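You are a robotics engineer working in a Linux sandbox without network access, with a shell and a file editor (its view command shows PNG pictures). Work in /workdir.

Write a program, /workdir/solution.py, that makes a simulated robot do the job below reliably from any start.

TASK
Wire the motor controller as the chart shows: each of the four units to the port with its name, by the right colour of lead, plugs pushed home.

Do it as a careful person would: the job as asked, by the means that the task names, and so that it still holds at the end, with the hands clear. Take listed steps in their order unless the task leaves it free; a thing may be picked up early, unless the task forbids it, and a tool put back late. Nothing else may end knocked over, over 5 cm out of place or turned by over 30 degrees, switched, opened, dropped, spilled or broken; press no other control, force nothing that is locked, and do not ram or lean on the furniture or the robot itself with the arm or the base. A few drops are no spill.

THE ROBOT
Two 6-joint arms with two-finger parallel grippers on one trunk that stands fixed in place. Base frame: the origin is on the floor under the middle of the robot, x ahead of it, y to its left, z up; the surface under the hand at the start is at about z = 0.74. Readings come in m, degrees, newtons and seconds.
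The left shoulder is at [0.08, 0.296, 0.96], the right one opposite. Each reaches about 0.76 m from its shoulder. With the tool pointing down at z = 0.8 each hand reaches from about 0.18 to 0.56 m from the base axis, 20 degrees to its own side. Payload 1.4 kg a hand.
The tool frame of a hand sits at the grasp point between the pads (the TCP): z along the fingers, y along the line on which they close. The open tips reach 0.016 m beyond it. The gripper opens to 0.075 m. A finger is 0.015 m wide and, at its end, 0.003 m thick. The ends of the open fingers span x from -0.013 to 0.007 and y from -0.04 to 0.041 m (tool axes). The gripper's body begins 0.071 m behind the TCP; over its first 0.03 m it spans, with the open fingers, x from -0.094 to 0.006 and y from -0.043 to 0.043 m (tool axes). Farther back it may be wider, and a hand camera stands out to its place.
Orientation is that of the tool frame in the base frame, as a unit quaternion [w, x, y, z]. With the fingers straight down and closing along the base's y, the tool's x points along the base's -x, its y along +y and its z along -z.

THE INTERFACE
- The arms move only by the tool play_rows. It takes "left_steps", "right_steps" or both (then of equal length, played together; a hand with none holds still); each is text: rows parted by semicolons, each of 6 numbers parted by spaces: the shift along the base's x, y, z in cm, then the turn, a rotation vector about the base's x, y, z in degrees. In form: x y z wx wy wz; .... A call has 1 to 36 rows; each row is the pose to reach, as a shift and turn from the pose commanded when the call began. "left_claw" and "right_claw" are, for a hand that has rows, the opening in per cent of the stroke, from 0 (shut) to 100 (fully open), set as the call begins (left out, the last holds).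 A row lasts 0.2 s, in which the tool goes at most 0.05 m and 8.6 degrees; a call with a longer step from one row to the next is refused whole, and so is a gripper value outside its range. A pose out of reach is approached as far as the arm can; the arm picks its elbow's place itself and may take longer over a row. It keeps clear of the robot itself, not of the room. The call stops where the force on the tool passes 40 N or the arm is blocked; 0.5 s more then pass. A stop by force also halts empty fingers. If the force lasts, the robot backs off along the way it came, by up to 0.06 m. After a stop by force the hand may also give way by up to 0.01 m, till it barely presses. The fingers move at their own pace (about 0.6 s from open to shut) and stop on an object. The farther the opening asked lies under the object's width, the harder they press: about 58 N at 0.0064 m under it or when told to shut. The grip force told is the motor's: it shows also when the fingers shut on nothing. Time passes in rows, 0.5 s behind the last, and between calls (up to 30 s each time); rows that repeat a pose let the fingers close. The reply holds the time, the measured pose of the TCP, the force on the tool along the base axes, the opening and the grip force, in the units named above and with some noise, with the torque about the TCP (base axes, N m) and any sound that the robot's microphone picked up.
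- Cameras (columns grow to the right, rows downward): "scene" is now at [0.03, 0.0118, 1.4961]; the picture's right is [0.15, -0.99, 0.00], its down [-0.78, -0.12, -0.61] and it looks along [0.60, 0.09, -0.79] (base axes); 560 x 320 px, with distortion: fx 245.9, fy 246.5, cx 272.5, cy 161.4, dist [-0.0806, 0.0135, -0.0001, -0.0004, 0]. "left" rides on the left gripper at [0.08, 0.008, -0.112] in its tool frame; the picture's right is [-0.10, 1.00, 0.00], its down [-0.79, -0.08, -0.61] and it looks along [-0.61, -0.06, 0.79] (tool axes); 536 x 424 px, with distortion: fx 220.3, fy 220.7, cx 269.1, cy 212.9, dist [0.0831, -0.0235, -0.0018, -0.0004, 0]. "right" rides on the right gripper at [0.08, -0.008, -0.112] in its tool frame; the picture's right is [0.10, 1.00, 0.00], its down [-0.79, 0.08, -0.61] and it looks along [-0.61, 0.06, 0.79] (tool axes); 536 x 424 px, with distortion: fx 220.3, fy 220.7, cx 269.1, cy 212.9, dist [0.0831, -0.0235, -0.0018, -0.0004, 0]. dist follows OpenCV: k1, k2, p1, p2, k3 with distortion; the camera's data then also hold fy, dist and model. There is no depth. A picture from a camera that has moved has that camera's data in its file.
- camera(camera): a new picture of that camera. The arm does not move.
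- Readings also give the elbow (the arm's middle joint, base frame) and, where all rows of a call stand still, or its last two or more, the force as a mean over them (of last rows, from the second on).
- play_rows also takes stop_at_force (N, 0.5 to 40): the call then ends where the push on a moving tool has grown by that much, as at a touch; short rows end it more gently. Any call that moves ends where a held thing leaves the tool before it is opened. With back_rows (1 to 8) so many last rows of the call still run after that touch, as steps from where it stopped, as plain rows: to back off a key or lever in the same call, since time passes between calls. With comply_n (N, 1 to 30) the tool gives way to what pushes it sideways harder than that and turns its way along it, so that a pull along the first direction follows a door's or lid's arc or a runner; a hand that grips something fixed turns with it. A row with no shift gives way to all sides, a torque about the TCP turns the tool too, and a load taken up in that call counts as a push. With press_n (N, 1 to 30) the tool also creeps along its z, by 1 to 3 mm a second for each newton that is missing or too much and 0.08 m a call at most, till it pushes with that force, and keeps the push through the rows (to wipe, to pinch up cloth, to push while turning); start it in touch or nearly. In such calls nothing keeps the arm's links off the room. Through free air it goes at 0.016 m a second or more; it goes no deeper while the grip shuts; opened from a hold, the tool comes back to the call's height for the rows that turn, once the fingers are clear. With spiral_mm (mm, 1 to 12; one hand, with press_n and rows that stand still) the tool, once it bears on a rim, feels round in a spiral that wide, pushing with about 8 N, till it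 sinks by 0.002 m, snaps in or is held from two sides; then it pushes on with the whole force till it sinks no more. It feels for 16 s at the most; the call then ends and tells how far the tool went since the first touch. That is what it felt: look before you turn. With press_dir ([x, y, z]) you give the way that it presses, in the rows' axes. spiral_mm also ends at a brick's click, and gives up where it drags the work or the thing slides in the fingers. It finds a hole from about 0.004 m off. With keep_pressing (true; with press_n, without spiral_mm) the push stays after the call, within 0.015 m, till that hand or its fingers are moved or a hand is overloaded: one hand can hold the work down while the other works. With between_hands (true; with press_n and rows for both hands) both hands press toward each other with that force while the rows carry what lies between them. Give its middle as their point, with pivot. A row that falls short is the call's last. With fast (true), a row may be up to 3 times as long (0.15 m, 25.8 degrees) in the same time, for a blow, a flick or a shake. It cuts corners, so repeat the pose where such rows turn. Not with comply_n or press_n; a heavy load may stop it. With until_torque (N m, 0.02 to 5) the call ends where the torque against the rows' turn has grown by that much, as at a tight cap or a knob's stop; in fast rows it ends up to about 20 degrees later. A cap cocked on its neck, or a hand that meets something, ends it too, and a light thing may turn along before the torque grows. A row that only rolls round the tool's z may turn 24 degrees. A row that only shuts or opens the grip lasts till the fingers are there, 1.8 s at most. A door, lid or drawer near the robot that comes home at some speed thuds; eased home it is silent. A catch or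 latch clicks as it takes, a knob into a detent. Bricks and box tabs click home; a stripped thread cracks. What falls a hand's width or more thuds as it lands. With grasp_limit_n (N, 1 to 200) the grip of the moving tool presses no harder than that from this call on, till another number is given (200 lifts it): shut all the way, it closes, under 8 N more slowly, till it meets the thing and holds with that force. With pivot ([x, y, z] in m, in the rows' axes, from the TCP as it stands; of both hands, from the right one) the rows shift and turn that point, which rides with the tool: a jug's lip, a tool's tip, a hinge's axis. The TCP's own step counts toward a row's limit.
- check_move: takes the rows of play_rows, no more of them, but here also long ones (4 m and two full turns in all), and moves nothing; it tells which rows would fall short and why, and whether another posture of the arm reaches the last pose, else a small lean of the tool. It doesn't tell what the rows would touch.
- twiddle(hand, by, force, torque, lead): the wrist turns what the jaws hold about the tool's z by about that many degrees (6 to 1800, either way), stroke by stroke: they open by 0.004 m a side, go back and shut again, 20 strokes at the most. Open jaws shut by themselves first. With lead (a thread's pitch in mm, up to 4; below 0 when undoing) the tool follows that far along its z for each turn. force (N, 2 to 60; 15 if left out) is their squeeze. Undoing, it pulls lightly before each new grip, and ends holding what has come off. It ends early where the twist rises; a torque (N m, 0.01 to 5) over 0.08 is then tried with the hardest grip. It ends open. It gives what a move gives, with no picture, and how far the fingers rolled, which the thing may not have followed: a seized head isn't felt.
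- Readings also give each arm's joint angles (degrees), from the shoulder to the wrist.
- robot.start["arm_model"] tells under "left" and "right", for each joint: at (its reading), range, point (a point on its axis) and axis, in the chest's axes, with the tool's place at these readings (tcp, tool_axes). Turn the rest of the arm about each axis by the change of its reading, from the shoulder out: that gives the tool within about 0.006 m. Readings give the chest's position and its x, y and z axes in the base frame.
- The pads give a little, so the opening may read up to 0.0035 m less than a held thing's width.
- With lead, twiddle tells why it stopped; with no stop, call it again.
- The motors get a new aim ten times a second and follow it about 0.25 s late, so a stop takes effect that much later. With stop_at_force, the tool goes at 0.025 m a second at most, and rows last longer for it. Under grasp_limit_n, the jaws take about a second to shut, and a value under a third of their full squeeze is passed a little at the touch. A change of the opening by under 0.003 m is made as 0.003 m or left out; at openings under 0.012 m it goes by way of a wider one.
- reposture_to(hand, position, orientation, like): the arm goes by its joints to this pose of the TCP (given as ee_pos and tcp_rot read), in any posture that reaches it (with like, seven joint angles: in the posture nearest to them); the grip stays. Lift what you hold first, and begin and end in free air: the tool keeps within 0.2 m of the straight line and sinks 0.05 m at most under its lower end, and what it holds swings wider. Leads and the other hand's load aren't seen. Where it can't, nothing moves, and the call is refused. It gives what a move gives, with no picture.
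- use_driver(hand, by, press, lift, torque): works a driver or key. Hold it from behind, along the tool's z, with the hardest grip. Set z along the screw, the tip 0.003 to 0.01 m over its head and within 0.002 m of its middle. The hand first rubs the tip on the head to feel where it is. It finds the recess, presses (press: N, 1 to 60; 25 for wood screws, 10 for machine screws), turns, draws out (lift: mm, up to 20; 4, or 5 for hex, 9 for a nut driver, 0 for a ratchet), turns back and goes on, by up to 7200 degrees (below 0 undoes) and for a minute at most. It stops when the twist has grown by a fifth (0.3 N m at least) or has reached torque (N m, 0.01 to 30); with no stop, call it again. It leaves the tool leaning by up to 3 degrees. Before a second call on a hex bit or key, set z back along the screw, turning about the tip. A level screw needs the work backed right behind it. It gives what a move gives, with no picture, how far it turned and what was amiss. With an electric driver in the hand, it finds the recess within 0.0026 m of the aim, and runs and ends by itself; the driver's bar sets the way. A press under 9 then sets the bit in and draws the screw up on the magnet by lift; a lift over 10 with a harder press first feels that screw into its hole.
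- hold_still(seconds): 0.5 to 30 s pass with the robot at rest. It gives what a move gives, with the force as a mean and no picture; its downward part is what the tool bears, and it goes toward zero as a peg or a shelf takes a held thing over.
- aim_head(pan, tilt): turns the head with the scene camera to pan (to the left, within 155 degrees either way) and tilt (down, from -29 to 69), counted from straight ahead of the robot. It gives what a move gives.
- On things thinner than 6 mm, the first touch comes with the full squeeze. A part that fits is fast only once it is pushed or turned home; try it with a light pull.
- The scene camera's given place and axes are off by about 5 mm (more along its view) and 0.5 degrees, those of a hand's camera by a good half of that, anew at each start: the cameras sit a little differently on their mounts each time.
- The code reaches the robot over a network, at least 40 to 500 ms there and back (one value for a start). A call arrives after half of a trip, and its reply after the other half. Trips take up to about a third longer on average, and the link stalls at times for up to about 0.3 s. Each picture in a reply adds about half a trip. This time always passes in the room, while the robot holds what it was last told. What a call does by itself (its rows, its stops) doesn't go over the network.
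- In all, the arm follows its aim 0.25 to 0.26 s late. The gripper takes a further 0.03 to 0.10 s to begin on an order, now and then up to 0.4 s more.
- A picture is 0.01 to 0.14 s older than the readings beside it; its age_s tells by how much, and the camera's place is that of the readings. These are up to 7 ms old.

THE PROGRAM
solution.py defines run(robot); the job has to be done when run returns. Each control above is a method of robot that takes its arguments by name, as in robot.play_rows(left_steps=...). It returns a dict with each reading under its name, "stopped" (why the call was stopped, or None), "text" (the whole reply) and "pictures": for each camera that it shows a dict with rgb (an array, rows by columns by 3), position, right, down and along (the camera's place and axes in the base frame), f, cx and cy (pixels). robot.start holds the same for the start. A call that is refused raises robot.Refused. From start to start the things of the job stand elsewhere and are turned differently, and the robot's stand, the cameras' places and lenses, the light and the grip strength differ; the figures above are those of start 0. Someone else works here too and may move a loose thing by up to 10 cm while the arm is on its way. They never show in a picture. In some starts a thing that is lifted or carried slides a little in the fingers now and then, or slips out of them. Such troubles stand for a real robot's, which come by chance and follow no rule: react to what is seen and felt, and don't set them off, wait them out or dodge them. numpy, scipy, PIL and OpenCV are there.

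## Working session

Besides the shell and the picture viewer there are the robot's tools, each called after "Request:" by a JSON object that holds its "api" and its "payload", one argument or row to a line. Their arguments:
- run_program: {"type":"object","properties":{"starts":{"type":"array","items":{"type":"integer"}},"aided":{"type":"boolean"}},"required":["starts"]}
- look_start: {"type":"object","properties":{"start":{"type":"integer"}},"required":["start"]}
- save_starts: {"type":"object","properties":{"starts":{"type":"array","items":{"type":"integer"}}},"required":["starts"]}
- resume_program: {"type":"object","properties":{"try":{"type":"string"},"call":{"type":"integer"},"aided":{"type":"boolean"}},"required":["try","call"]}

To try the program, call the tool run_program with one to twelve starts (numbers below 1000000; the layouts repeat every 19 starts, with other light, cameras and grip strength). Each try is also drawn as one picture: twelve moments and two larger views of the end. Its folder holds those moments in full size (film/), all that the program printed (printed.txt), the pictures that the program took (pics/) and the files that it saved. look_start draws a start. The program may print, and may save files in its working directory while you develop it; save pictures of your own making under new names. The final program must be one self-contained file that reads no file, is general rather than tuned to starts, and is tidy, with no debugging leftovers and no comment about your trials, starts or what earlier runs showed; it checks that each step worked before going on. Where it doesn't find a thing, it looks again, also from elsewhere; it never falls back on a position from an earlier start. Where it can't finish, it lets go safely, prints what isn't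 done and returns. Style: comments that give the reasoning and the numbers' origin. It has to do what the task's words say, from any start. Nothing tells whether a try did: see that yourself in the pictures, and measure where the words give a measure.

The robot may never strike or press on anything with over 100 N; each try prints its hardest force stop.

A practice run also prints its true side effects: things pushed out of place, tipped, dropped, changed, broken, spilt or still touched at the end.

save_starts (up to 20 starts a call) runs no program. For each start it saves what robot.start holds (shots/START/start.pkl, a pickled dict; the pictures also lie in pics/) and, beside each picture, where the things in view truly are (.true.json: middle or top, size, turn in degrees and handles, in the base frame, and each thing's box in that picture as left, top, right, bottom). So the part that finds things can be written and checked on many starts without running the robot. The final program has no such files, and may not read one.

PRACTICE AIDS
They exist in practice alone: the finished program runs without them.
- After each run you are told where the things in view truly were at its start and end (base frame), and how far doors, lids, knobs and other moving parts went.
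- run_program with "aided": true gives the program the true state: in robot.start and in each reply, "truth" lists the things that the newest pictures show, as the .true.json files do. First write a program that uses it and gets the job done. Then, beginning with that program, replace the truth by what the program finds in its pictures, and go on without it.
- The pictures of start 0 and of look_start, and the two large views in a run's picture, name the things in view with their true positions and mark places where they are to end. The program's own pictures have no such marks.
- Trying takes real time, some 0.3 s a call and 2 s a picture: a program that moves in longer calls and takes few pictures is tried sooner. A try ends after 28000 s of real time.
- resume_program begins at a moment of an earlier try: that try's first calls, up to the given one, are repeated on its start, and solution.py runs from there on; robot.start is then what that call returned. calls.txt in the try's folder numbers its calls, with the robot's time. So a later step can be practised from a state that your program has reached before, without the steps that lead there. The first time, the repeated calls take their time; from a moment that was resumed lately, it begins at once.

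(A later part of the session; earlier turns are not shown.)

```bash
cd /workdir && cat src/e_job.py
```

```text
# ------------------------------------------------------------------------------------------- job
ROW = np.array([(-.05, -.33, 0), (.07, .39, .12)])      # cables may arch anywhere in here
LITTER = np.array([(-9, -9, -9), (9, 9, .02)])          # the table with what lies on it
# Calibration poses of the left hand (x, y, z, yaw, lean, roll), mirrored for the right: from above,
# as when taking a plug and as when plugging it in, for the errors change with the posture.
TOUR = ((-.02, .20, .19, -5, 25, 0), (-.02, .08, .18, -22, 32, 0), (-.05, .18, .18, 15, 22, -5),
        (-.06, .14, .18, -55, 15, 8), (-.12, .30, .11, -85, -32, 0), (-.14, .22, .10, -70, -32, 8),
        (-.13, .22, .11, -100, -30, 12), (-.14, .12, .11, -95, -25, 22),
        (-.04, .25, .16, -6, 58, 0), (-.03, .03, .16, -30, 58, 0), (-.08, -.05, .21, -55, 42, 0))
# Where the pin feels for the hole, in mm ahead and to the left of its aim. Each try covers about
# 1.5 mm all round; they start a little ahead because the wrist yields backward under the push.
TRIES = ((.7, 0), (.7, 1.5), (.7, -1.5), (3, 0), (-2, 0))
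PATIENCE = 18                                   # turns that one socket is given


class Job:
    def __init__(self, robot):
        self.link = Link(robot)
        self.arms = [Arm(self.link, "left"), Arm(self.link, "right")]
        self.base = None                        # the base frame in the bench frame
        self.wiring = {}                        # colour: its two sockets
        self.seated = set()                     # sockets whose plug is home
        self.turns = Counter()                  # by socket: the turns spent on it
        self.failures = Counter()               # by socket: the latest turns that failed in a row
        self.laid = defaultdict(list)           # by socket: where its plug has been laid down
        self.taken = None                       # where the plug in the fingers lay
        self.balked = set()                     # sockets that would not take their plug
        self.plugs, self.cables = {}, {}        # by colour: what lay loose at the last look

    # ---- getting about
    def other(self, arm):
        return self.arms[arm is self.arms[0]]

    def arms_for(self, colour, socket):
        """The arms that reach a socket; the left one is best for a lead's left end."""
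        leftmost = max(self.wiring[colour], key=lambda k: SOCKETS[k, 1])
        arms = self.arms if socket == leftmost else self.arms[::-1]
        return arms[:1] if socket < len(UNITS) else arms

    def arms_near(self, place):
        return self.arms if place[1] > 0 else self.arms[::-1]

    def anchors(self, colour):
        """Where the cable leaves a lead's seated plugs."""
        return SOCKETS[list(self.seated & set(self.wiring[colour]))] + .04 * Z

    def obstacles(self, colour):
        others = [other for other in HUES if other != colour]
        return Obstacles(self.seated, [plug for other in others for plug in self.plugs[other]],
                         [self.cables[other] for other in others])

    def travel(self, arm, goal, opening=None):
        """Move by the lowest way that keeps 2 cm from everything, or else by the clearest."""
        obstacles, start, ways = Obstacles(self.seated, more=[ROW, LITTER]), arm.pose, []
        for height in (0, .12, .16, .2, .24):
            stops = [lifted(pose, height) for pose in (start, goal) if pose[2, 3] < height] + [goal]
            if arm.reaches(*stops, spare=0):
                poses = [pose for leg in zip([start] + stops, stops) for pose in arm.route(*leg)]
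                squeeze = sum(max(.02 - obstacles.clearance([pose], SLIM), 0) for pose in poses)
                ways.append((squeeze + .02 * height, stops))
        for stop in min(ways, key=lambda way: way[0], default=(0, [goal]))[1]:
            arm.go(stop, opening=opening)

    def park(self, arm):
        """Beside the table's near corner, out of the head camera's sight."""
        goal = arm.base @ tool_pose((.25, .52 * arm.side, 1), 40 * arm.side, 10)
        if self.base is None:
            arm.go(goal, opening=0)
        elif norm(gap(arm.pose, goal)[:3]) > .04:
            self.travel(arm, goal)

    def approach(self, grasp):
        self.park(self.other(grasp.arm))
        self.travel(grasp.arm, backed(grasp.pose, .06), grasp.opening)

    # ---- finding things
    def head_view(self, pan=0, tilt=56):
        for arm in self.arms:
            self.park(arm)
        self.link.call("aim_head", pan=pan, tilt=tilt)
        return self.link.view("scene")

    def orient(self):
        """Find the boxes and read the chart."""
        for pan, tilt in ((0, 56), (15, 50), (-15, 50), (0, 42), (30, 56), (-30, 56)):
            view = self.head_view(pan, tilt)
            bench, score = find_bench(view)
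            view.pose = inv(bench) @ view.pose
            wiring = read_chart(view) if score > .65 else None      # wrong places score up to 0.62
            say('bench', bench[:3, 3], heading(bench[:, 0]), score) #DBG
            if wiring:
                self.base, self.wiring = inv(bench), wiring
                for arm in self.arms:
                    arm.base = self.base
                return
        raise Trouble("the boxes and the chart were not found")

    def calibrate(self, arm):
        """Look at the sockets from all round, if need be once more from farther back."""
        for nearer in (0, .04):
            if len(arm.sightings) >= 8:
                return
            for x, y, z, yaw, lean, roll in np.multiply(TOUR, (1, arm.side) * 3):
                goal = tool_pose((x - nearer, y, z), yaw, lean, roll)
                if arm.reaches(goal):
                    self.travel(arm, goal)
                    arm.look()
            say('cal', arm.name, len(arm.sightings), (ERROR_MEAN + ERROR_SPREAD * arm.errors).round(1).tolist()) #DBG
            self.park(arm)
        if len(arm.sightings) < 8:
            raise Trouble(f"the {arm.name} camera does not find the sockets")

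    def survey(self):
        """See from above which plugs are still in, and where the loose plugs and cables lie."""
        view = self.head_view()
        view.pose = self.base @ view.pose
        # A plug that is pulled out pops; it is then the one that shows least on its socket.
        shown = sorted((plug_evidence(view, colour, socket), socket)
                       for colour in HUES for socket in self.seated & set(self.wiring[colour]))
        lost = len(self.seated) - self.link.latched
        self.seated = {socket for _, socket in shown[max(lost, 0):]}
        for colour in HUES:
            loose = len(set(self.wiring[colour]) - self.seated)
            self.plugs[colour] = find_plugs(view, colour, self.seated)[:loose]
            self.cables[colour] = find_cable(view, colour, self.seated)
        say('survey', *['%s(%.0f,%.0f,%.0f)' % (c[0], *mm(p[:2, 3]), heading(p[:, 2])) for c in HUES for p in self.plugs[c]], 'ev', *['%d:%.2f' % (k, e) for e, k in shown[:2]]) #DBG

    def look_closer(self, grasp, colour, plug):
        """The plug as the hand camera sees it; its surroundings are brought up to date too."""
        view, place = grasp.arm.look(), grasp.pose[:3, 3]
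        for other in HUES:
            seen = [p for p in find_plugs(view, other, self.seated) if norm(p[:3, 3] - place) < .14]
            if other == colour:
                self.plugs[other] = seen
            else:
                old, new = self.cables[other], find_cable(view, other, self.seated)
                self.plugs[other] = seen + [before for before in self.plugs[other] if
                                            all(norm(gap(before, now)[:3]) > .02 for now in seen)]
                self.cables[other] = np.r_[old[norm(old - place, axis=1) > .05],
                                           new[norm(new - place, axis=1) <= .05]]
        if not self.plugs[colour]:
            raise Trouble(f"the {colour} plug is no longer there")
        nearest = min(self.plugs[colour], key=lambda seen: norm(gap(seen, plug)[:3]))
        plug, _ = fit_plug([view], colour, nearest, (.3, 4, 4, 15, .3))
        say('  see', pz(plug), np.round(_, 2)); spy_fit([view], plug) #DBG
        return plug

    def trace_leads(self):
        """Look over the whole row with both hand cameras, and find the leads in space."""
        views = []
        say('SWEEP', '-', *sorted(self.seated)) #DBG
        for arm in self.arms:
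            self.park(self.other(arm))
            for goal in sweeping_poses(arm):
                self.travel(arm, goal, 0)
                views.append(arm.look())
        say('SWEPT') #DBG
        return carve_leads(views, self.seated)

    # ---- taking a plug
    def choose_grasp(self, colour, socket, plug):
        """The first grasp with room enough, if any. After two failed turns the plug is moved before
        it is tried again."""
        arms, obstacles = self.arms_for(colour, socket), self.obstacles(colour)
        grasps = moving_grasps([arms[0], self.other(arms[0])], plug)
        if self.failures[socket] % 4 < 2:
            grasps = chain(ready_grasps(arms, plug), grasps)
        return next((grasp for grasp in grasps
                     if not snagged(grasp, obstacles) and usable(grasp, obstacles, .003)), None)

    def reach_for(self, colour, socket, plug):
        """Bring a hand near a plug, which may be moved meanwhile. Returns the grasp, or None if
        there is no room for one, and the plug."""
        aimed = None
        for looks_left in (2, 1, 0):
            grasp = self.choose_grasp(colour, socket, plug)
            if not grasp:
                break
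            self.approach(grasp)
            if not looks_left or aimed and alike(aimed, grasp):
                break
            aimed, plug = grasp, self.look_closer(grasp, colour, plug)
        if grasp: say('  grasp', grasp.arm.name, grasp.purpose, pz(grasp.pose)) #DBG
        return grasp, plug

    def true_lie(self, arm, colour, plug):
        """A plug's cable may prop up its rear end. From above that does not show, but from the side
        it makes the plug seem turned."""
        start, views, obstacles = arm.pose, [arm.look()], Obstacles(self.seated, more=[ROW])
        sides = [moved(start, way * plug[:3, 1] + .015 * Z) for way in (.12, -.12, .08, -.08)]
        sides = [pose for pose in sides
                 if arm.reaches(pose) and obstacles.clearance([pose], SLIM) > .01]
        if not sides:
            return plug
        arm.go(min(sides, key=lambda pose: pose[0, 3]))         # away from the arching cables
        views.append(arm.look())
        arm.go(start)
        pitch = fit_pitch(views, colour, plug)
        say('  lie', round(pitch, 1), DBG.pop('sh'), truth(colour, inv(self.base) @ plug)) #DBG
        return propped(plug, pitch) if 4 < abs(pitch) < 45 else plug    # it is good to a degree

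    def take(self, grasp, colour, plug):
        """Close the fingers on a plug. They may push it along by its stiff cable, so they look
        from 2 cm and again when they stand astride it, and follow."""
        arm, relative = grasp.arm, inv(plug) @ grasp.pose
        if grasp.purpose == "plug":
            plug = self.true_lie(arm, colour, plug)
        for distance in (.02, 0):
            for _ in range(3):
                arm.settle(backed(plug @ relative, distance), .0015 if distance else .01, .006)
                view = arm.look()
                guesses = [plug @ frame(slide * Z) for slide in (0, .009, -.009)]
                before, (plug, (share,)) = plug, best_fit(view, colour, guesses, (.1, 4, 4, 10, .1))
                say('  near', distance, mm((inv(before) @ plug)[:3, 3]), gap(before, plug)[5].round(1), round(share, 2), truth(colour, inv(self.base) @ plug)); spy_fit([view], plug) #DBG
                if share > .4 and norm(gap(before, plug)[:3]) < .004:
                    break
            else:
                raise Trouble(f"the {colour} plug has moved")
        say('  down', mm(gap(plug @ relative, arm.pose)[:3])) #DBG
        # The 14 mm body reads up to 3.5 mm short; a cable caught beside it adds up to 4 mm.
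        width = arm.grip(0)
        if not .0095 < width < (.0155 if grasp.purpose == "plug" else .021):
            raise Trouble(f"the fingers closed to {width * 1000:.0f} mm, not on the {colour} plug")
        # The pads have centred the plug between them and squared it.
        held, self.taken = inv(arm.pose) @ plug, plug
        arm.held = frame(held[:3, 3] * (1, 0, 1), heading(held[[2, 0], 2]) * Y)
        if held[1, 1] < 0:
            arm.held = arm.held @ frame(turn=180 * Z)
        say('  held', width, pz(arm.held)) #DBG

    # ---- getting a plug to a better place
    def choose_pull(self, colour, leads, grasps, goal_for):
        """The first pinch that has room, and the hand's way from there to its goal."""
        obstacles = Obstacles(self.seated, more=[TABLE],
                              cables=[leads[other] for other in HUES if other != colour])
        for grasp, length in grasps:
            # The tips may brush what the cable lies on.
            raised = grasp._replace(pose=moved(grasp.pose, .007 * Z))
            if usable(raised, obstacles, .003) and not snagged(grasp, obstacles):
                way = pulling_way(grasp, goal_for(*grasp.pose[:2, 3]), self.anchors(colour), length)
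                poses = [pose for leg in zip(way, way[1:]) for pose in grasp.arm.route(*leg, .015)]
                if grasp.arm.reaches(*way) and obstacles.clearance(poses, grasp.opening) > .004:
                    say('  pinch', grasp.arm.name, pz(grasp.pose), mm(length), mm(way[-1][:3, 3])) #DBG
                    return grasp, way
        raise Trouble(f"no room to take the {colour} lead")

    def pull(self, colour, leads, grasps, goal_for):
        grasp, way = self.choose_pull(colour, leads, grasps, goal_for)
        arm = grasp.arm
        self.approach(grasp)
        arm.look()                              # calibrates the arm for this posture
        arm.settle(backed(grasp.pose, .02), .0015)
        arm.go(grasp.pose, .006)
        width = arm.grip(0)
        say('  drag', width) #DBG
        if not .001 < width < .008:
            raise Trouble(f"the fingers closed to {width * 1000:.0f} mm, not on the {colour} cable")
        for stop in way:
            arm.go(stop, .015)
            say('   way', arm.read('grip_width'), arm.read('ft_force')) #DBG
        arm.grip(SLIM)
        arm.back_off(.15)                       # the cable may spring up between the fingers

    def pull_out(self, colour, socket):
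        """Draw a plug that is hidden or hemmed in onto the open table by its cable. Each time the
        pinch is at another distance from the end, so that a miss is not repeated."""
        leads, middle = self.trace_leads(), SOCKETS[list(self.wiring[colour]), 1].mean()
        points = leads[colour]
        if not len(points):
            raise Trouble(f"the {colour} lead is not in sight")

        def goal_for(x, y):                     # in the open already, it is drawn along the row
            return -.2, y + ((middle - y) / 3 if x > -.15 else np.copysign(.07, middle - y))

        # With both ends loose, start at the far one; the outermost points may be strays.
        order = np.argsort(self.arms_for(colour, socket)[0].side * points[:, 1])
        roots = [*self.anchors(colour), points[order[len(order) // 20]]]
        beads, along = follow_lead(points, roots[0])
        lengths = np.arange(along.max() - .045 - .02 * (self.failures[socket] % 3), .1, -.015)
        arms = self.arms_near(beads[along.argmax()])
        self.pull(colour, leads, cable_grasps(arms, beads, along, lengths), goal_for)

    def uncover(self, socket):
        """Lay a plugged-in cable that runs over a socket down before the boxes."""
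        leads, place = self.trace_leads(), SOCKETS[socket]
        way_in = cKDTree(place + np.outer(np.arange(.008, .05, .008), Z))
        for colour in sorted(leads, key=lambda c: -np.sum(way_in.query(leads[c])[0] < .017)):
            points = leads[colour]
            if len(self.anchors(colour)) and np.sum(way_in.query(points)[0] < .017) > 5:
                beads, along = follow_lead(points, self.anchors(colour)[0])
                lengths = (along[way_in.query(beads)[0].argmin()]
                           + sorted(np.arange(-.09, .1, .015), key=abs))
                grasps = cable_grasps(self.arms_near(place), beads, along, lengths)
                return self.pull(colour, leads, grasps, lambda x, y: (-.12, y))

    def clear_spot(self, arm, colour, socket):
        """The hand's pose that lays a held plug on a new spot where it can be taken, as near as may
        be to where it lay."""
        obstacles, plug = self.obstacles(colour), self.taken
        taker, anchors = self.arms_for(colour, socket)[0], self.anchors(colour)
        cables = cKDTree(np.r_[obstacles.cables, [(9, 9, 9)]])

        def cost(spot):
            nearest = cables.query(apply(spot, np.outer((.01, -.01, -.03), Z)))[0].min()
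            tried = sum(norm(gap(spot, earlier)[:3]) < .05 for earlier in self.laid[socket])
            slack = np.sum(CABLE_LENGTH - norm(anchors - spot[:3, 3], axis=1))      # it makes loops
            return norm(gap(spot, plug)[:3]) + 10 * max(.03 - nearest, 0) + tried + slack / 2

        spots = sorted((lying_plug(place, taker.side * yaw) for yaw in (95, 115, 75)
                        for place in product(np.arange(-.25, -.1, .015), np.arange(-.4, .41, .025),
                                             [PLUG_RADIUS + .001])
                        if np.all(norm(anchors - place, axis=1) < CABLE_LENGTH - .05)), key=cost)
        # The cable may turn the plug once it is free, so leeway for that is asked for first. If no
        # spot will do, the plug at least goes toward the arm that is to take it.
        onward = sorted(spots, key=lambda spot: norm(spot[:2, 3] - (-.18, .2 * taker.side)))
        for spot, (room, turns) in chain(product(spots, [(.015, (-12, 12))]),
                                         product(spots, [(.006, (0,))]),
                                         product(onward, [(0, ())])):
            goal = spot @ inv(arm.held)
            goal = moved(goal, max(.001 - apply(goal, hand_points(SLIM))[:, 2].min(), 0) * Z)
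            retakes = (next(ready_grasps([taker], spot @ frame(turn=turn * X))) for turn in turns)
            if (usable(Grasp(arm, goal, SLIM, "move"), obstacles, .008)
                    and all(usable(grasp, obstacles, room) for grasp in retakes)):
                say('  lay', pz(spot), room) #DBG
                self.laid[socket].append(spot)
                return goal
        raise Trouble(f"no clear spot for the {colour} plug")

    def lay_down(self, arm, colour, socket):
        goal = self.clear_spot(arm, colour, socket)
        arm.back_off(.03)
        self.travel(arm, lifted(goal, .06))
        arm.go(lifted(goal, goal[2, 3] + .012), .02)
        arm.go(goal, .005)
        arm.grip(SLIM)
        arm.held = None
        arm.back_off(.06)

    # ---- plugging in
    def locate(self, arm, colour, views, guess, doubt):
        """Fit a held plug, leaving out what the fingers hide from the other hand's camera."""
        hand = arm.pose

        def hidden(view, places):
            rays = unit(view.pose[:3, 3] - places)[:, None] * np.arange(0, .06, .001)[:, None]
            own = norm(gap(hand @ arm.mount, view.pose)[:3]) < .03
            return in_fingers(hand, places[:, None] + rays, .014, .014).any(1) & ~own

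        plug, shares = fit_plug(views, colour, guess, doubt, hidden)
        g = gap(np.eye(4), inv(guess) @ plug); spy_fit(views, plug) #DBG
        say('    fit', mm(g[:3]), g[3:5].round(1), np.round(shares, 2), truth(colour, inv(self.base) @ plug)) #DBG
        return plug, shares

    def aim(self, arm, colour, socket):
        """Bring the plug upright over its socket and measure it there with both cameras, as it may
        have slid in the fingers. Returns the hand's yaw."""
        helper, obstacles = self.other(arm), Obstacles(self.seated)
        yaw = max(arm.bearing(SOCKETS[socket]) + np.array([0, -8, 8, -16, 16]), key=lambda yaw: min(
            .006, obstacles.clearance([upright(arm.held, socket, yaw, (0, 0, -2))], .022)))
        arm.back_off(.05)
        self.travel(arm, lifted(upright(arm.held, socket, yaw, (-100, 0, 0)), .125))
        over = upright(arm.held, socket, yaw, (0, 0, 33))       # lower, the ring is seen too flat
        arm.go(over, .02)
        self.travel(helper, watching_pose(helper, SOCKETS[socket] + .03 * Z, over), 0)
        say('  yaw', round(yaw), round(arm.bearing(SOCKETS[socket])), 'post', pz(helper.pose)); checkpoint(self, colour, socket, arm.name, yaw) #DBG
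        views = [arm.look(), helper.look(slack=6)]      # stretched out, it can be 2 degrees off
        say('  ring', [(v.rings[socket] - v.project(SOCKETS[socket])[0]).round(1).tolist() if socket in v.rings else None for v in views]) #DBG
        # The hand's own camera tells all but the distance; the other adds that if it sees well.
        taken = arm.pose @ arm.held
        plug, (share,) = self.locate(arm, colour, views[:1], taken, (.1, 2, 3, 1, .1))
        better, shares = self.locate(arm, colour, views, plug, (2, 1, 3, .5, .1))
        pivoted, fits = self.locate(arm, colour, views, better, (3, 1, 3, .5, 15))
        if fits[1] > max(shares[1] + .2, .75):  # little of it shows, so a pivot needs clear proof
            better, shares = pivoted, fits
        if min(shares) > .6 and views[1].rings and -.007 < (inv(plug) @ better)[0, 3] < .004:
            plug, share = better, shares[0]
        slide = gap(taken, plug)                # held by an end or a corner, it would tip over
        if share < .45 or norm(slide[:3]) > .007 or norm(slide[3:]) > 15:
            raise Trouble(f"the {colour} plug is not where the fingers took it")
        arm.held = inv(arm.pose) @ plug
        return yaw

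    def depth_seen(self, insertion, colour):
        """How deep the other hand's camera sees the pin (mm), or None if it sees too little."""
        arm, halfway = insertion.arm, 3.2       # between the chamfer and the catch
        guess = insertion.hand(*-insertion.aim / 2, halfway) @ arm.held
        views = [self.other(arm).look()]
        plug, (share,) = self.locate(arm, colour, views, guess, (2, .1, 4, .1, .1))
        depth = insertion.depth(plug)
        say('  depth', round(depth, 1), round(share, 2)) #DBG
        return depth if share > .4 and abs(depth - halfway) < 5 else None

    def find_hole(self, insertion, colour):
        """Feel for the hole till the pin stands at the catch, 4 to 5 mm deep. On the chamfer it
        gets no deeper than 2 mm."""
        arm, socket = insertion.arm, insertion.socket
        for aim in TRIES:
            checkpoint(self, colour, socket, arm.name, insertion.yaw, *aim) #DBG
            insertion.feel(aim)
            seen = self.depth_seen(insertion, colour)
            say('  tap', *aim, insertion.above, insertion.off(), 'sunk', seen and round(seen, 1)) #DBG
            # At 8 N the joints bend 2.5 mm past their readings.
            felt = insertion.depth(arm.pose @ arm.held) - 2.5
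            if felt > 5 or (felt + (seen or felt)) / 2 > 3.5 or insertion.snapped:
                return
            insertion.lift()
        raise Trouble(f"the {colour} plug does not find the hole of the {SOCKET_NAMES[socket]}")

    def stands_high(self, insertion, colour):
        """A plug may snap with a cable under its shoulder, which lifts it by 2 mm or more once it
        is free. The other hand's camera tells that to 0.5 mm, and the hand's own has to agree."""
        arm = insertion.arm
        home = upright(arm.held, insertion.socket, insertion.yaw, (0, 0, -10)) @ arm.held
        doubts = {self.other(arm): (.3, .3, 3, 1, 3), arm: (.1, 2, 3, 3, .1)}
        for watcher, doubt in doubts.items():
            plug, _ = fit_plug([watcher.look()], colour, home, doubt)
            say('  seat', round(insertion.depth(plug), 1), np.round(_, 2)) #DBG
            if insertion.depth(plug) > 8.7:
                return False
        return True

    def plug_in(self, arm, colour, socket):
        insertion = Insertion(arm, socket, self.aim(arm, colour, socket))
        try:
            insertion.shed_cables(Obstacles(self.seated))
            self.find_hole(insertion, colour)
            insertion.drive_home()
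            insertion.release()
            if self.turns[socket] < PATIENCE / 2 and self.stands_high(insertion, colour):
                insertion.unplug()
                raise Trouble(f"the {colour} plug stands high in the {SOCKET_NAMES[socket]}")
        except Trouble:
            if not insertion.snapped:
                self.balked.add(socket)
                arm.go(insertion.hand(0, 0, -20), .005)
                raise
            insertion.release()
        self.seated.add(socket)
        arm.held = None
        arm.go(lifted(insertion.hand(-90, 0, 0), .11), .02)
        self.park(self.other(arm))

    # ---- the whole job
    def next_socket(self):
        """Short leads first, as the long ones stretch across them, and of a lead's two ends the
        one that drags the other least. A socket that takes many turns waits for the others."""
        def order(step):
            colour, socket = step
            side = self.arms_for(colour, socket)[0].side
            far_end = min(self.plugs[colour], key=lambda plug: side * plug[1, 3], default=np.eye(4))
            return (self.turns[socket] // 6, np.ptp(SOCKETS[list(self.wiring[colour]), 1]),
                    norm(far_end[:3, 3] - SOCKETS[socket]))

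        return min(((colour, socket) for colour in HUES for socket in self.wiring[colour]
                    if socket not in self.seated and self.turns[socket] < PATIENCE),
                   key=order, default=(None, None))

    def take_turn(self, colour, socket):
        """Plug one socket, or at least get its plug to a better place: by the cable if the plug is
        not seen, if there is no room to take it, or after three failed turns."""
        if socket in self.balked:
            self.balked.remove(socket)
            return self.uncover(socket)
        side, grasp = self.arms_for(colour, socket)[0].side, None
        if self.plugs[colour] and self.failures[socket] % 4 < 3:
            plug = max(self.plugs[colour], key=lambda plug: side * plug[1, 3])
            grasp, plug = self.reach_for(colour, socket, plug)
        if not grasp:
            return self.pull_out(colour, socket)
        self.take(grasp, colour, plug)
        # Full pads read 13 mm; less means that only their tips hold it, so a better lie is tried.
        firm = grasp.arm.read("grip_width") > .0125 or len(self.laid[socket]) > 2
        step = self.plug_in if grasp.purpose == "plug" and firm else self.lay_down
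        return step(grasp.arm, colour, socket)

    def let_go(self, arm, colour, socket):
        """After trouble: lay down what is still held, or else open the hand and draw it back."""
        with suppress(Trouble):
            if arm.held is not None and arm.grip(0) > .002:
                self.park(self.other(arm))
                self.lay_down(arm, colour, socket)
        with suppress(Trouble):
            if arm.held is not None or arm.pose[2, 3] < .22:
                arm.held = None
                arm.grip(SLIM)
                arm.back_off(.04)

    def work(self):
        """Turn by turn; a turn that fails before it has a socket counts under None."""
        while self.turns[None] < PATIENCE:
            if sum(self.turns.values()) >= DBG.get('turns', 99): return #DBG
            colour = socket = None
            try:
                if self.base is None:
                    self.orient()
                for arm in self.arms:
                    self.calibrate(arm)
                checkpoint(self) #DBG
                self.survey()
                colour, socket = self.next_socket()
                if socket is None:
                    break
                say('==', colour, SOCKET_NAMES[socket]) #DBG
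                self.take_turn(colour, socket)
                self.failures[socket] = 0
            except Trouble as trouble:
                say('TROUBLE', trouble) #DBG
                print(f"Setback: {trouble}.")
                self.failures[socket] += 1
                for arm in self.arms:
                    self.let_go(arm, colour, socket)
            self.turns[socket] += 1
        empty = [name for socket, name in enumerate(SOCKET_NAMES) if socket not in self.seated]
        say('END', empty) #DBG
        print("Not plugged in: " + ", ".join(empty) if empty else "All eight plugs are home.")


def run(robot):
    Job(robot).work()
```

```bash
cd /workdir && cat src/d_plan.py src/d_push.py
```

```text
# -------------------------------------------------------------------------------------- planning
# A finger is a wedge (tool frame): its face toward the camera runs along z, its back slopes away
# at 49 degrees, and it thickens from 3 mm at the tip to 30 mm at the root.
TIP = np.array([-.003, 0, .016])
SLIM = .026                                     # an opening that leaves 6 mm beside a plug
Grasp = namedtuple("Grasp", "arm pose opening purpose")     # to "plug" in, "move" or "pull" out


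@lru_cache
def hand_points(opening):
    """Points on the fingers, the gripper's body, the wrist and the camera (tool frame)."""
    points = [TIP + share * (root - TIP) + (tip_x * (1 - share), y, 0)
              for share in np.linspace(0, 1, 14) ** 1.4
              for tip_x, root in ((0, (-.079, 0, -.049)), (.003, (-.04, 0, -.06)),
                                  (.006, (.005, 0, -.069)))
              for y in np.outer((-1, 1), opening / 2 + np.array([0, .003 + .027 * share])).ravel()]
    bodies = (grid(np.linspace(-.094, .006, 5), np.linspace(-.046, .046, 5), (-.071, -.101)),
              grid((-.084, -.044, -.004), (-.04, 0, .04), (-.14, -.17, -.2)),
              grid((.04, .07, .105), (-.03, 0, .03), (-.098, -.14)))
    return np.vstack([points] + [body.reshape(-1, 3) for body in bodies])


def in_fingers(hand, points, narrow, wide):
    """Which points the fingers cover, 1 mm to spare, on their way between two openings."""
    x, y, z = np.moveaxis(apply(inv(hand), points), -1, 0)
    back = TIP[2] + .001 - z
    return ((back > 0) & (back < .09) & (x < .005) & (x > TIP[0] - 1.17 * back)
            & (np.abs(y) >= narrow / 2) & (np.abs(y) < wide / 2 + .003 + .33 * back))


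class Obstacles:
    """The boxes with all that stands on them, some loose plugs and some points of cable."""

    def __init__(self, seated, plugs=(), cables=(), more=()):
        boxes = (*BOXES, *FITTINGS, *TABS, BACKDROP, *SEATED[list(seated)], *np.array(more))
        self.frames = inv([frame(box.mean(0)) for box in boxes] + list(plugs))
        self.halves = np.array([(box[1] - box[0]) / 2 for box in boxes]
                               + [(PLUG_RADIUS, PLUG_RADIUS, PIN_TIP)] * len(plugs))
        self.cables = np.vstack([np.zeros((0, 3)), *cables])

    def distance(self, points):
        local = points @ self.frames[:, :3, :3].swapaxes(1, 2) + self.frames[:, None, :3, 3]
        beyond = np.abs(local) - self.halves[:, None]
        return (norm(np.maximum(beyond, 0), axis=2) + np.minimum(beyond.max(2), 0)).min()

    def clearance(self, poses, opening):
        return self.distance(np.vstack([apply(pose, hand_points(opening)) for pose in poses]))


def backed(pose, distance):
    return pose @ frame(-distance * Z)


def lifted(pose, height):
    return moved(pose, max(height - pose[2, 3], 0) * Z)


def grasp_pose(place, floor, yaw, lean, roll, opening):
    """The hand astride a place, with its lower fingertip down at the height floor."""
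    pose = tool_pose(place, yaw, lean, roll) @ frame(-TIP)
    across = np.cross(pose[:3, 1], frame(turn=yaw * Z)[:3, 0])
    lowest = apply(pose, hand_points(opening))[:, 2].min()
    return moved(pose, across * (floor - lowest) / across[2])


def usable(grasp, obstacles, room):
    """Whether the hand can come and go along its fingers, with so much room."""
    way = [backed(grasp.pose, distance) for distance in (0, .012, .025, .04, .06)]
    return grasp.arm.reaches(way[0], way[-1]) and obstacles.clearance(way, grasp.opening) > room


def snagged(grasp, obstacles):
    """Whether another lead, and not just a stray point or two, lies where the fingers close."""
    return in_fingers(grasp.pose, obstacles.cables, 0, grasp.opening).sum() > 2


def alike(first, second):
    """Whether one look serves both grasps."""
    change = gap(first.pose, second.pose)
    return first.arm is second.arm and norm(change[:3]) < .02 and norm(change[3:]) < 25


def ready_grasps(arms, plug):
    """Grasps from which a plug on the table can be stood up, the best first.

    The fingers come from the cable's side and make about 58 degrees with the plug. At 49 their
    backs would lie on the table; past 62 the camera would touch it at the low sockets. The pads
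    square the plug as they close, so they may start a little askew or rolled.
    """
    options = sorted(product((0, -10, 10), (0, -8, 8, -15, 15), (0, 3)),
                     key=lambda option: np.abs(option) @ (1, 1, 2))
    for arm, (askew, roll, steeper) in product(arms, options):
        opening = SLIM + .003 * bool(askew)
        pose = grasp_pose(plug[:3, 3], 0, heading(-plug[:3, 2]) + askew, 58 + steeper - 90, roll,
                          opening)
        yield Grasp(arm, pose, opening, "plug")


def moving_grasps(arms, plug):
    """Grasps from above, only to lay a plug down elsewhere, the best first."""
    floor = plug[2, 3] - PLUG_RADIUS + .002     # higher up, the pads ride off the round edges
    options = sorted(product((0, -12, 12), (0, -15, 15, -30, 30), (0, -.007, .007)),
                     key=lambda option: np.abs(option) @ (2, 1, 3000))
    for (roll, lean, along), arm, flip in product(options, arms, (180, 0)):
        pose = grasp_pose(apply(plug, along * Z), floor - .0015 * bool(roll),
                          heading(plug[:3, 2]) + flip, lean, roll, .022)
        yield Grasp(arm, pose, .022, "move")


def cable_grasps(arms, beads, along, lengths):
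    """Pinches on a lead at some lengths along it, each with its length, the earlier ones preferred.

    The tips pass the cable by 8 mm; where it lies on something they can only bear on that, which
    is less sure.
    """
    pieces = []
    for rank, length in enumerate(lengths):
        k = np.abs(along - length).argmin()
        piece = beads[norm(beads - beads[k], axis=1) < .016]
        _, spread, axes = np.linalg.svd(piece - piece.mean(0))
        if len(piece) > 4 and spread[0] > 3 * spread[1]:                # one plain strand
            floor = max(box[1, 2] for box in (TABLE, *TABS, *BOXES, *FITTINGS)
                        if inside(box, beads[k], (.004, .004, 1)) and box[1, 2] < beads[k, 2])
            depth = min(.008, beads[k, 2] - floor + .0015)
            pieces.append((rank + 2 * (depth < .008), k, axes[0], depth))
    options = sorted(product(pieces, (0, -12, 12, -25, 25, -40, 40), (0, -15, 15, -30, 30, 45),
                             (0, -20, 20)),
                     key=lambda option: 15 * option[0][0] + np.abs(option[1:]) @ (1.5, .5, 2))
    for ((_, k, course, depth), roll, lean, askew), arm, flip in product(options, arms, (0, 180)):
        pose = tool_pose(beads[k], heading(course) + flip + askew, lean, roll) @ frame(-TIP)
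        if abs(pose[:3, 0] @ course) > .7:                              # it runs across the pads
            past = unit(pose[:3, 2] - (pose[:3, 2] @ course) * course)
            yield Grasp(arm, moved(pose, depth * past), .016, "pull"), along[k]


def pulling_way(grasp, goal, anchors, length):
    """The hand's stops that take a pinched cable clear of the boxes and down to a goal (x, y).

    length is the cable between the pinch and the first of the lead's seated plugs. A fifth is left
    slack to either side, as it may have to pass round other plugs.
    """
    start = apply(grasp.pose, TIP)
    height = max(start[2] + .025, .14 if start[0] > TABS[0, 1, 0] else 0)
    stops = np.array([(*start[:2], height), (*goal, height), (*goal, .025)])
    for anchor, cable in zip(anchors, (length, CABLE_LENGTH - length)):
        tether = max(.8 * cable, norm(start - anchor))
        spans = np.minimum(norm(stops - anchor, axis=1, keepdims=True), tether)
        stops = anchor + unit(stops - anchor) * spans
    return [moved(grasp.pose, stop - start) for stop in stops]


def upright(held, socket, yaw, offset, tilt=(0, 0)):
    """The hand's pose that stands a held plug on its pin, at an offset (mm: ahead, left, up) from
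    a socket, and with a tilt about the first two of these axes. The hand leans no farther than
    its camera allows; the socket makes up the rest."""
    hand = tool_pose((0, 0, 0), 0, min(angle(held[:3, 2], Z), 62))
    hand = frame(turn=np.degrees(np.cross((hand @ held)[:3, 2], -Z)) * X) @ hand
    hand = moved(hand, -apply(hand @ held, PIN_TIP * Z))
    return frame(SOCKETS[socket], yaw * Z) @ frame(np.array(offset) / 1000, (*tilt, 0)) @ hand


def watching_pose(arm, place, worker):
    """Where the free hand's camera sees a place from as far to the worker's side as it can."""
    busy = cKDTree(apply(worker, hand_points(SLIM)))
    options = sorted(product((85, 75, 65, 55, 45), (.18, .21, .24, .27, .3, .34, .38)),
                     key=lambda option: option[1] / np.sin(np.radians(option[0])) ** 2)
    for aside, distance in options:
        around = frame(turn=(heading(worker[:3, 2]) - arm.side * aside) * Z)
        eye = place + apply(around, (-distance, 0, .15))
        for lean, swivel in product((35, 45), (0, 15, 30)):
            hand = tool_pose(eye, arm.bearing(eye) - arm.side * swivel, lean)
            hand = hand @ frame(-arm.mount[:3, 3])
            x, y, z = apply(inv(hand @ arm.mount), place)
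            points = apply(hand, hand_points(0))
            if (abs(x) < .7 * z and -.8 * z < y < -.22 * z      # the fingers hide the lower half
                    and arm.reaches(hand) and busy.query(points)[0].min() > .045
                    and points[:, 0].max() < BACKDROP[0, 0]):
                return hand
    raise Trouble(f"the {arm.name} camera cannot watch the socket")


def sweeping_poses(arm):
    """Poses for looking over an arm's half of the row: from the front, and twice from above with
    the camera turned to the side, the second time as far out as the arm reaches."""
    for x, ys, z, swivel, lean, roll in ((-.16, (.35, .2, .05), .16, 0, 15, 0),
                                         (-.09, (.03, .17, .31), .2, -95, -20, 25),
                                         (.07, (.31, .21, .11, .01), .2, -95, -20, 25)):
        for y in ys:
            places = grid(x - np.arange(0, .1, .02), y * arm.side, z).reshape(-1, 3)
            poses = (tool_pose(place, arm.bearing(place) + swivel * arm.side, lean, roll * arm.side)
                     for place in places)
            yield from islice(filter(arm.reaches, poses), 1)


# ------------------------------------------------------------------------------------- inserting
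BEND = .4                                       # mm that the arm gives to a newton, past its readings


class Insertion:
    """The moves of a held plug at its socket; a push lasts from one of them to the next.

    A row is (mm ahead, mm to the left, mm deep, newtons, two tilts). The pin is 10 mm long; rows
    that go deeper make up for what the joints bend past their readings.
    """

    def __init__(self, arm, socket, yaw):
        self.arm, self.held, self.socket, self.yaw = arm, arm.held, socket, yaw
        self.latched = arm.link.latched
        self.aim, self.row = np.zeros(2), np.zeros(6)

    @property
    def snapped(self):
        return self.arm.link.latched > self.latched

    def hand(self, ahead, left, depth, tilt=(0, 0)):
        offset = (*(self.aim + (ahead, left)), -depth)
        return upright(self.held, self.socket, self.yaw, offset, tilt)

    def depth(self, plug):
        return 1000 * (SOCKETS[self.socket, 2] - apply(plug, PIN_TIP * Z)[2])

    def off(self): return mm(apply(frame(turn=-self.yaw * Z), apply(self.arm.pose @ self.arm.held, PIN_TIP * Z) - SOCKETS[self.socket])) #DBG
    def play(self, rows):
        self.arm.play([self.arm.pressing(self.hand(*row[:3], row[4:]), row[3])
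                       for row in (self.row, *rows)])
        self.row = rows[-1]

    def ramp(self, depth, force, count, tilt=None):
        """Change evenly, over so many rows, to a straight push, and stay for one more. The wrist
        tips by 0.06 degrees a newton more than it reads, which the tilt takes back."""
        rows = np.linspace(self.row, (0, 0, depth, force, 0, tilt or -.06 * force), count + 1)
        self.play([*rows[1:], rows[-1]])

    def rock(self):
        """Lean the plug by two degrees once all round, which frees a pin that binds."""
        self.play([np.add(self.row, (0, 0, 0, 0, 2 * np.sin(turn), 2 * np.cos(turn)))
                   for turn in np.radians(np.arange(-180, 181, 45))] + [self.row] * 2)

    def shed_cables(self, obstacles):
        """Circle with the pin skimming the ring. A cable that lies there, or that the plug has
        carried down under its shoulder, is left outside and will not be pinched."""
        poses = [max((self.hand(r * np.cos(turn), r * np.sin(turn), 0) for r in (11, 9, 7, 5, 0)),
                     key=lambda pose: min(obstacles.clearance([pose], 2 * PLUG_RADIUS), .002))
                 for turn in np.radians(np.arange(0, 391, 30))]
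        self.arm.settle(self.hand(0, 0, -1.5), .0015)
        self.arm.play(self.arm.joints_for([self.arm.pose] + poses))

    def feel(self, aim):
        """Friction holds a resting pin on the hole's chamfer, but a sliding one creeps down it: so
        circle inward three times under a light push, and rock."""
        self.aim, self.row = np.array(aim), (0, 0, -1, 0, 0, 0)
        self.arm.settle(self.hand(*self.row[:3]), .0008)
        self.above = self.off() #DBG
        self.ramp(4, 3, 3)
        spiral = zip(np.r_[np.linspace(4, 1.5, 18), 0], np.radians(60 * np.arange(1, 20)))
        self.play([(-r * np.sin(turn), r * np.cos(turn), 5.5, 5, 0, 0) for r, turn in spiral])
        self.rock()
        self.ramp(7.5, 8, 1)

    def lift(self):
        self.ramp(2, 0, 3)
        self.ramp(-1, 0, 1)

    def push(self, depth, force):
        """One stage of the push. Returns the force on the hand: ahead, to the left and up."""
        try:
            self.ramp(depth, force, 2)
        except Trouble:
            if not self.snapped:
                raise
            self.row = (0, 0, 10, 4, 0, 0)      # a stop leaves only the joints' bend pushing
        return (frame(turn=-self.yaw * Z) @ self.arm.base)[:3, :3] @ self.arm.read("ft_force")

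    def drive_home(self):
        """Push ever harder, up to what the wrist gives before the arm reports a block. A plug that
        holds out is rocked only once, as a cable may be what stops it. The catch snaps 1.5 mm
        before the end, so a firm, rocking push follows it."""
        depth = 7
        for force in (13, 17, 20, 23):
            felt = self.push(depth + BEND * force, force)
            say('   stage', force, round(depth, 1), felt.round()) #DBG
            # The wrist alone pushes down and back; what drags back is what the arm fails to add.
            depth = min(depth + BEND * np.clip(felt[0], 0, 7), 12)
            if self.snapped:
                self.ramp(depth + 10, 21, 4)
                self.rock()
                break
            if norm(felt) > 32:                 # wedged: keep under the stop at 40 N
                break
            if force == 17:
                self.rock()
        say('  PUSH', force, self.off(), np.round((frame(turn=-self.yaw * Z) @ self.arm.base)[:3, :3] @ self.arm.read('ft_force'))) #DBG
        self.ramp(10, 1, 6, self.row[5])        # ease off, or the hand would jump when it opens
        if not self.snapped:
            raise Trouble(f"the plug does not snap into the {SOCKET_NAMES[self.socket]}")

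    def release(self):
        self.arm.grip(.022)
        self.arm.go(self.hand(-30, 0, 2), .01)

    def unplug(self):
        """Take the plug again and pull ever harder till it pops out; if it stays in, ease off."""
        self.aim, self.row = np.zeros(2), (0, 0, 8, 0, 0, 0)
        self.arm.settle(self.hand(*self.row[:3]), .001)
        self.arm.grip(0)
        for force in (-8, -12, -16, -20, -23, 0):
            if self.snapped:
                self.ramp(7 + BEND * force, force, 5)
```

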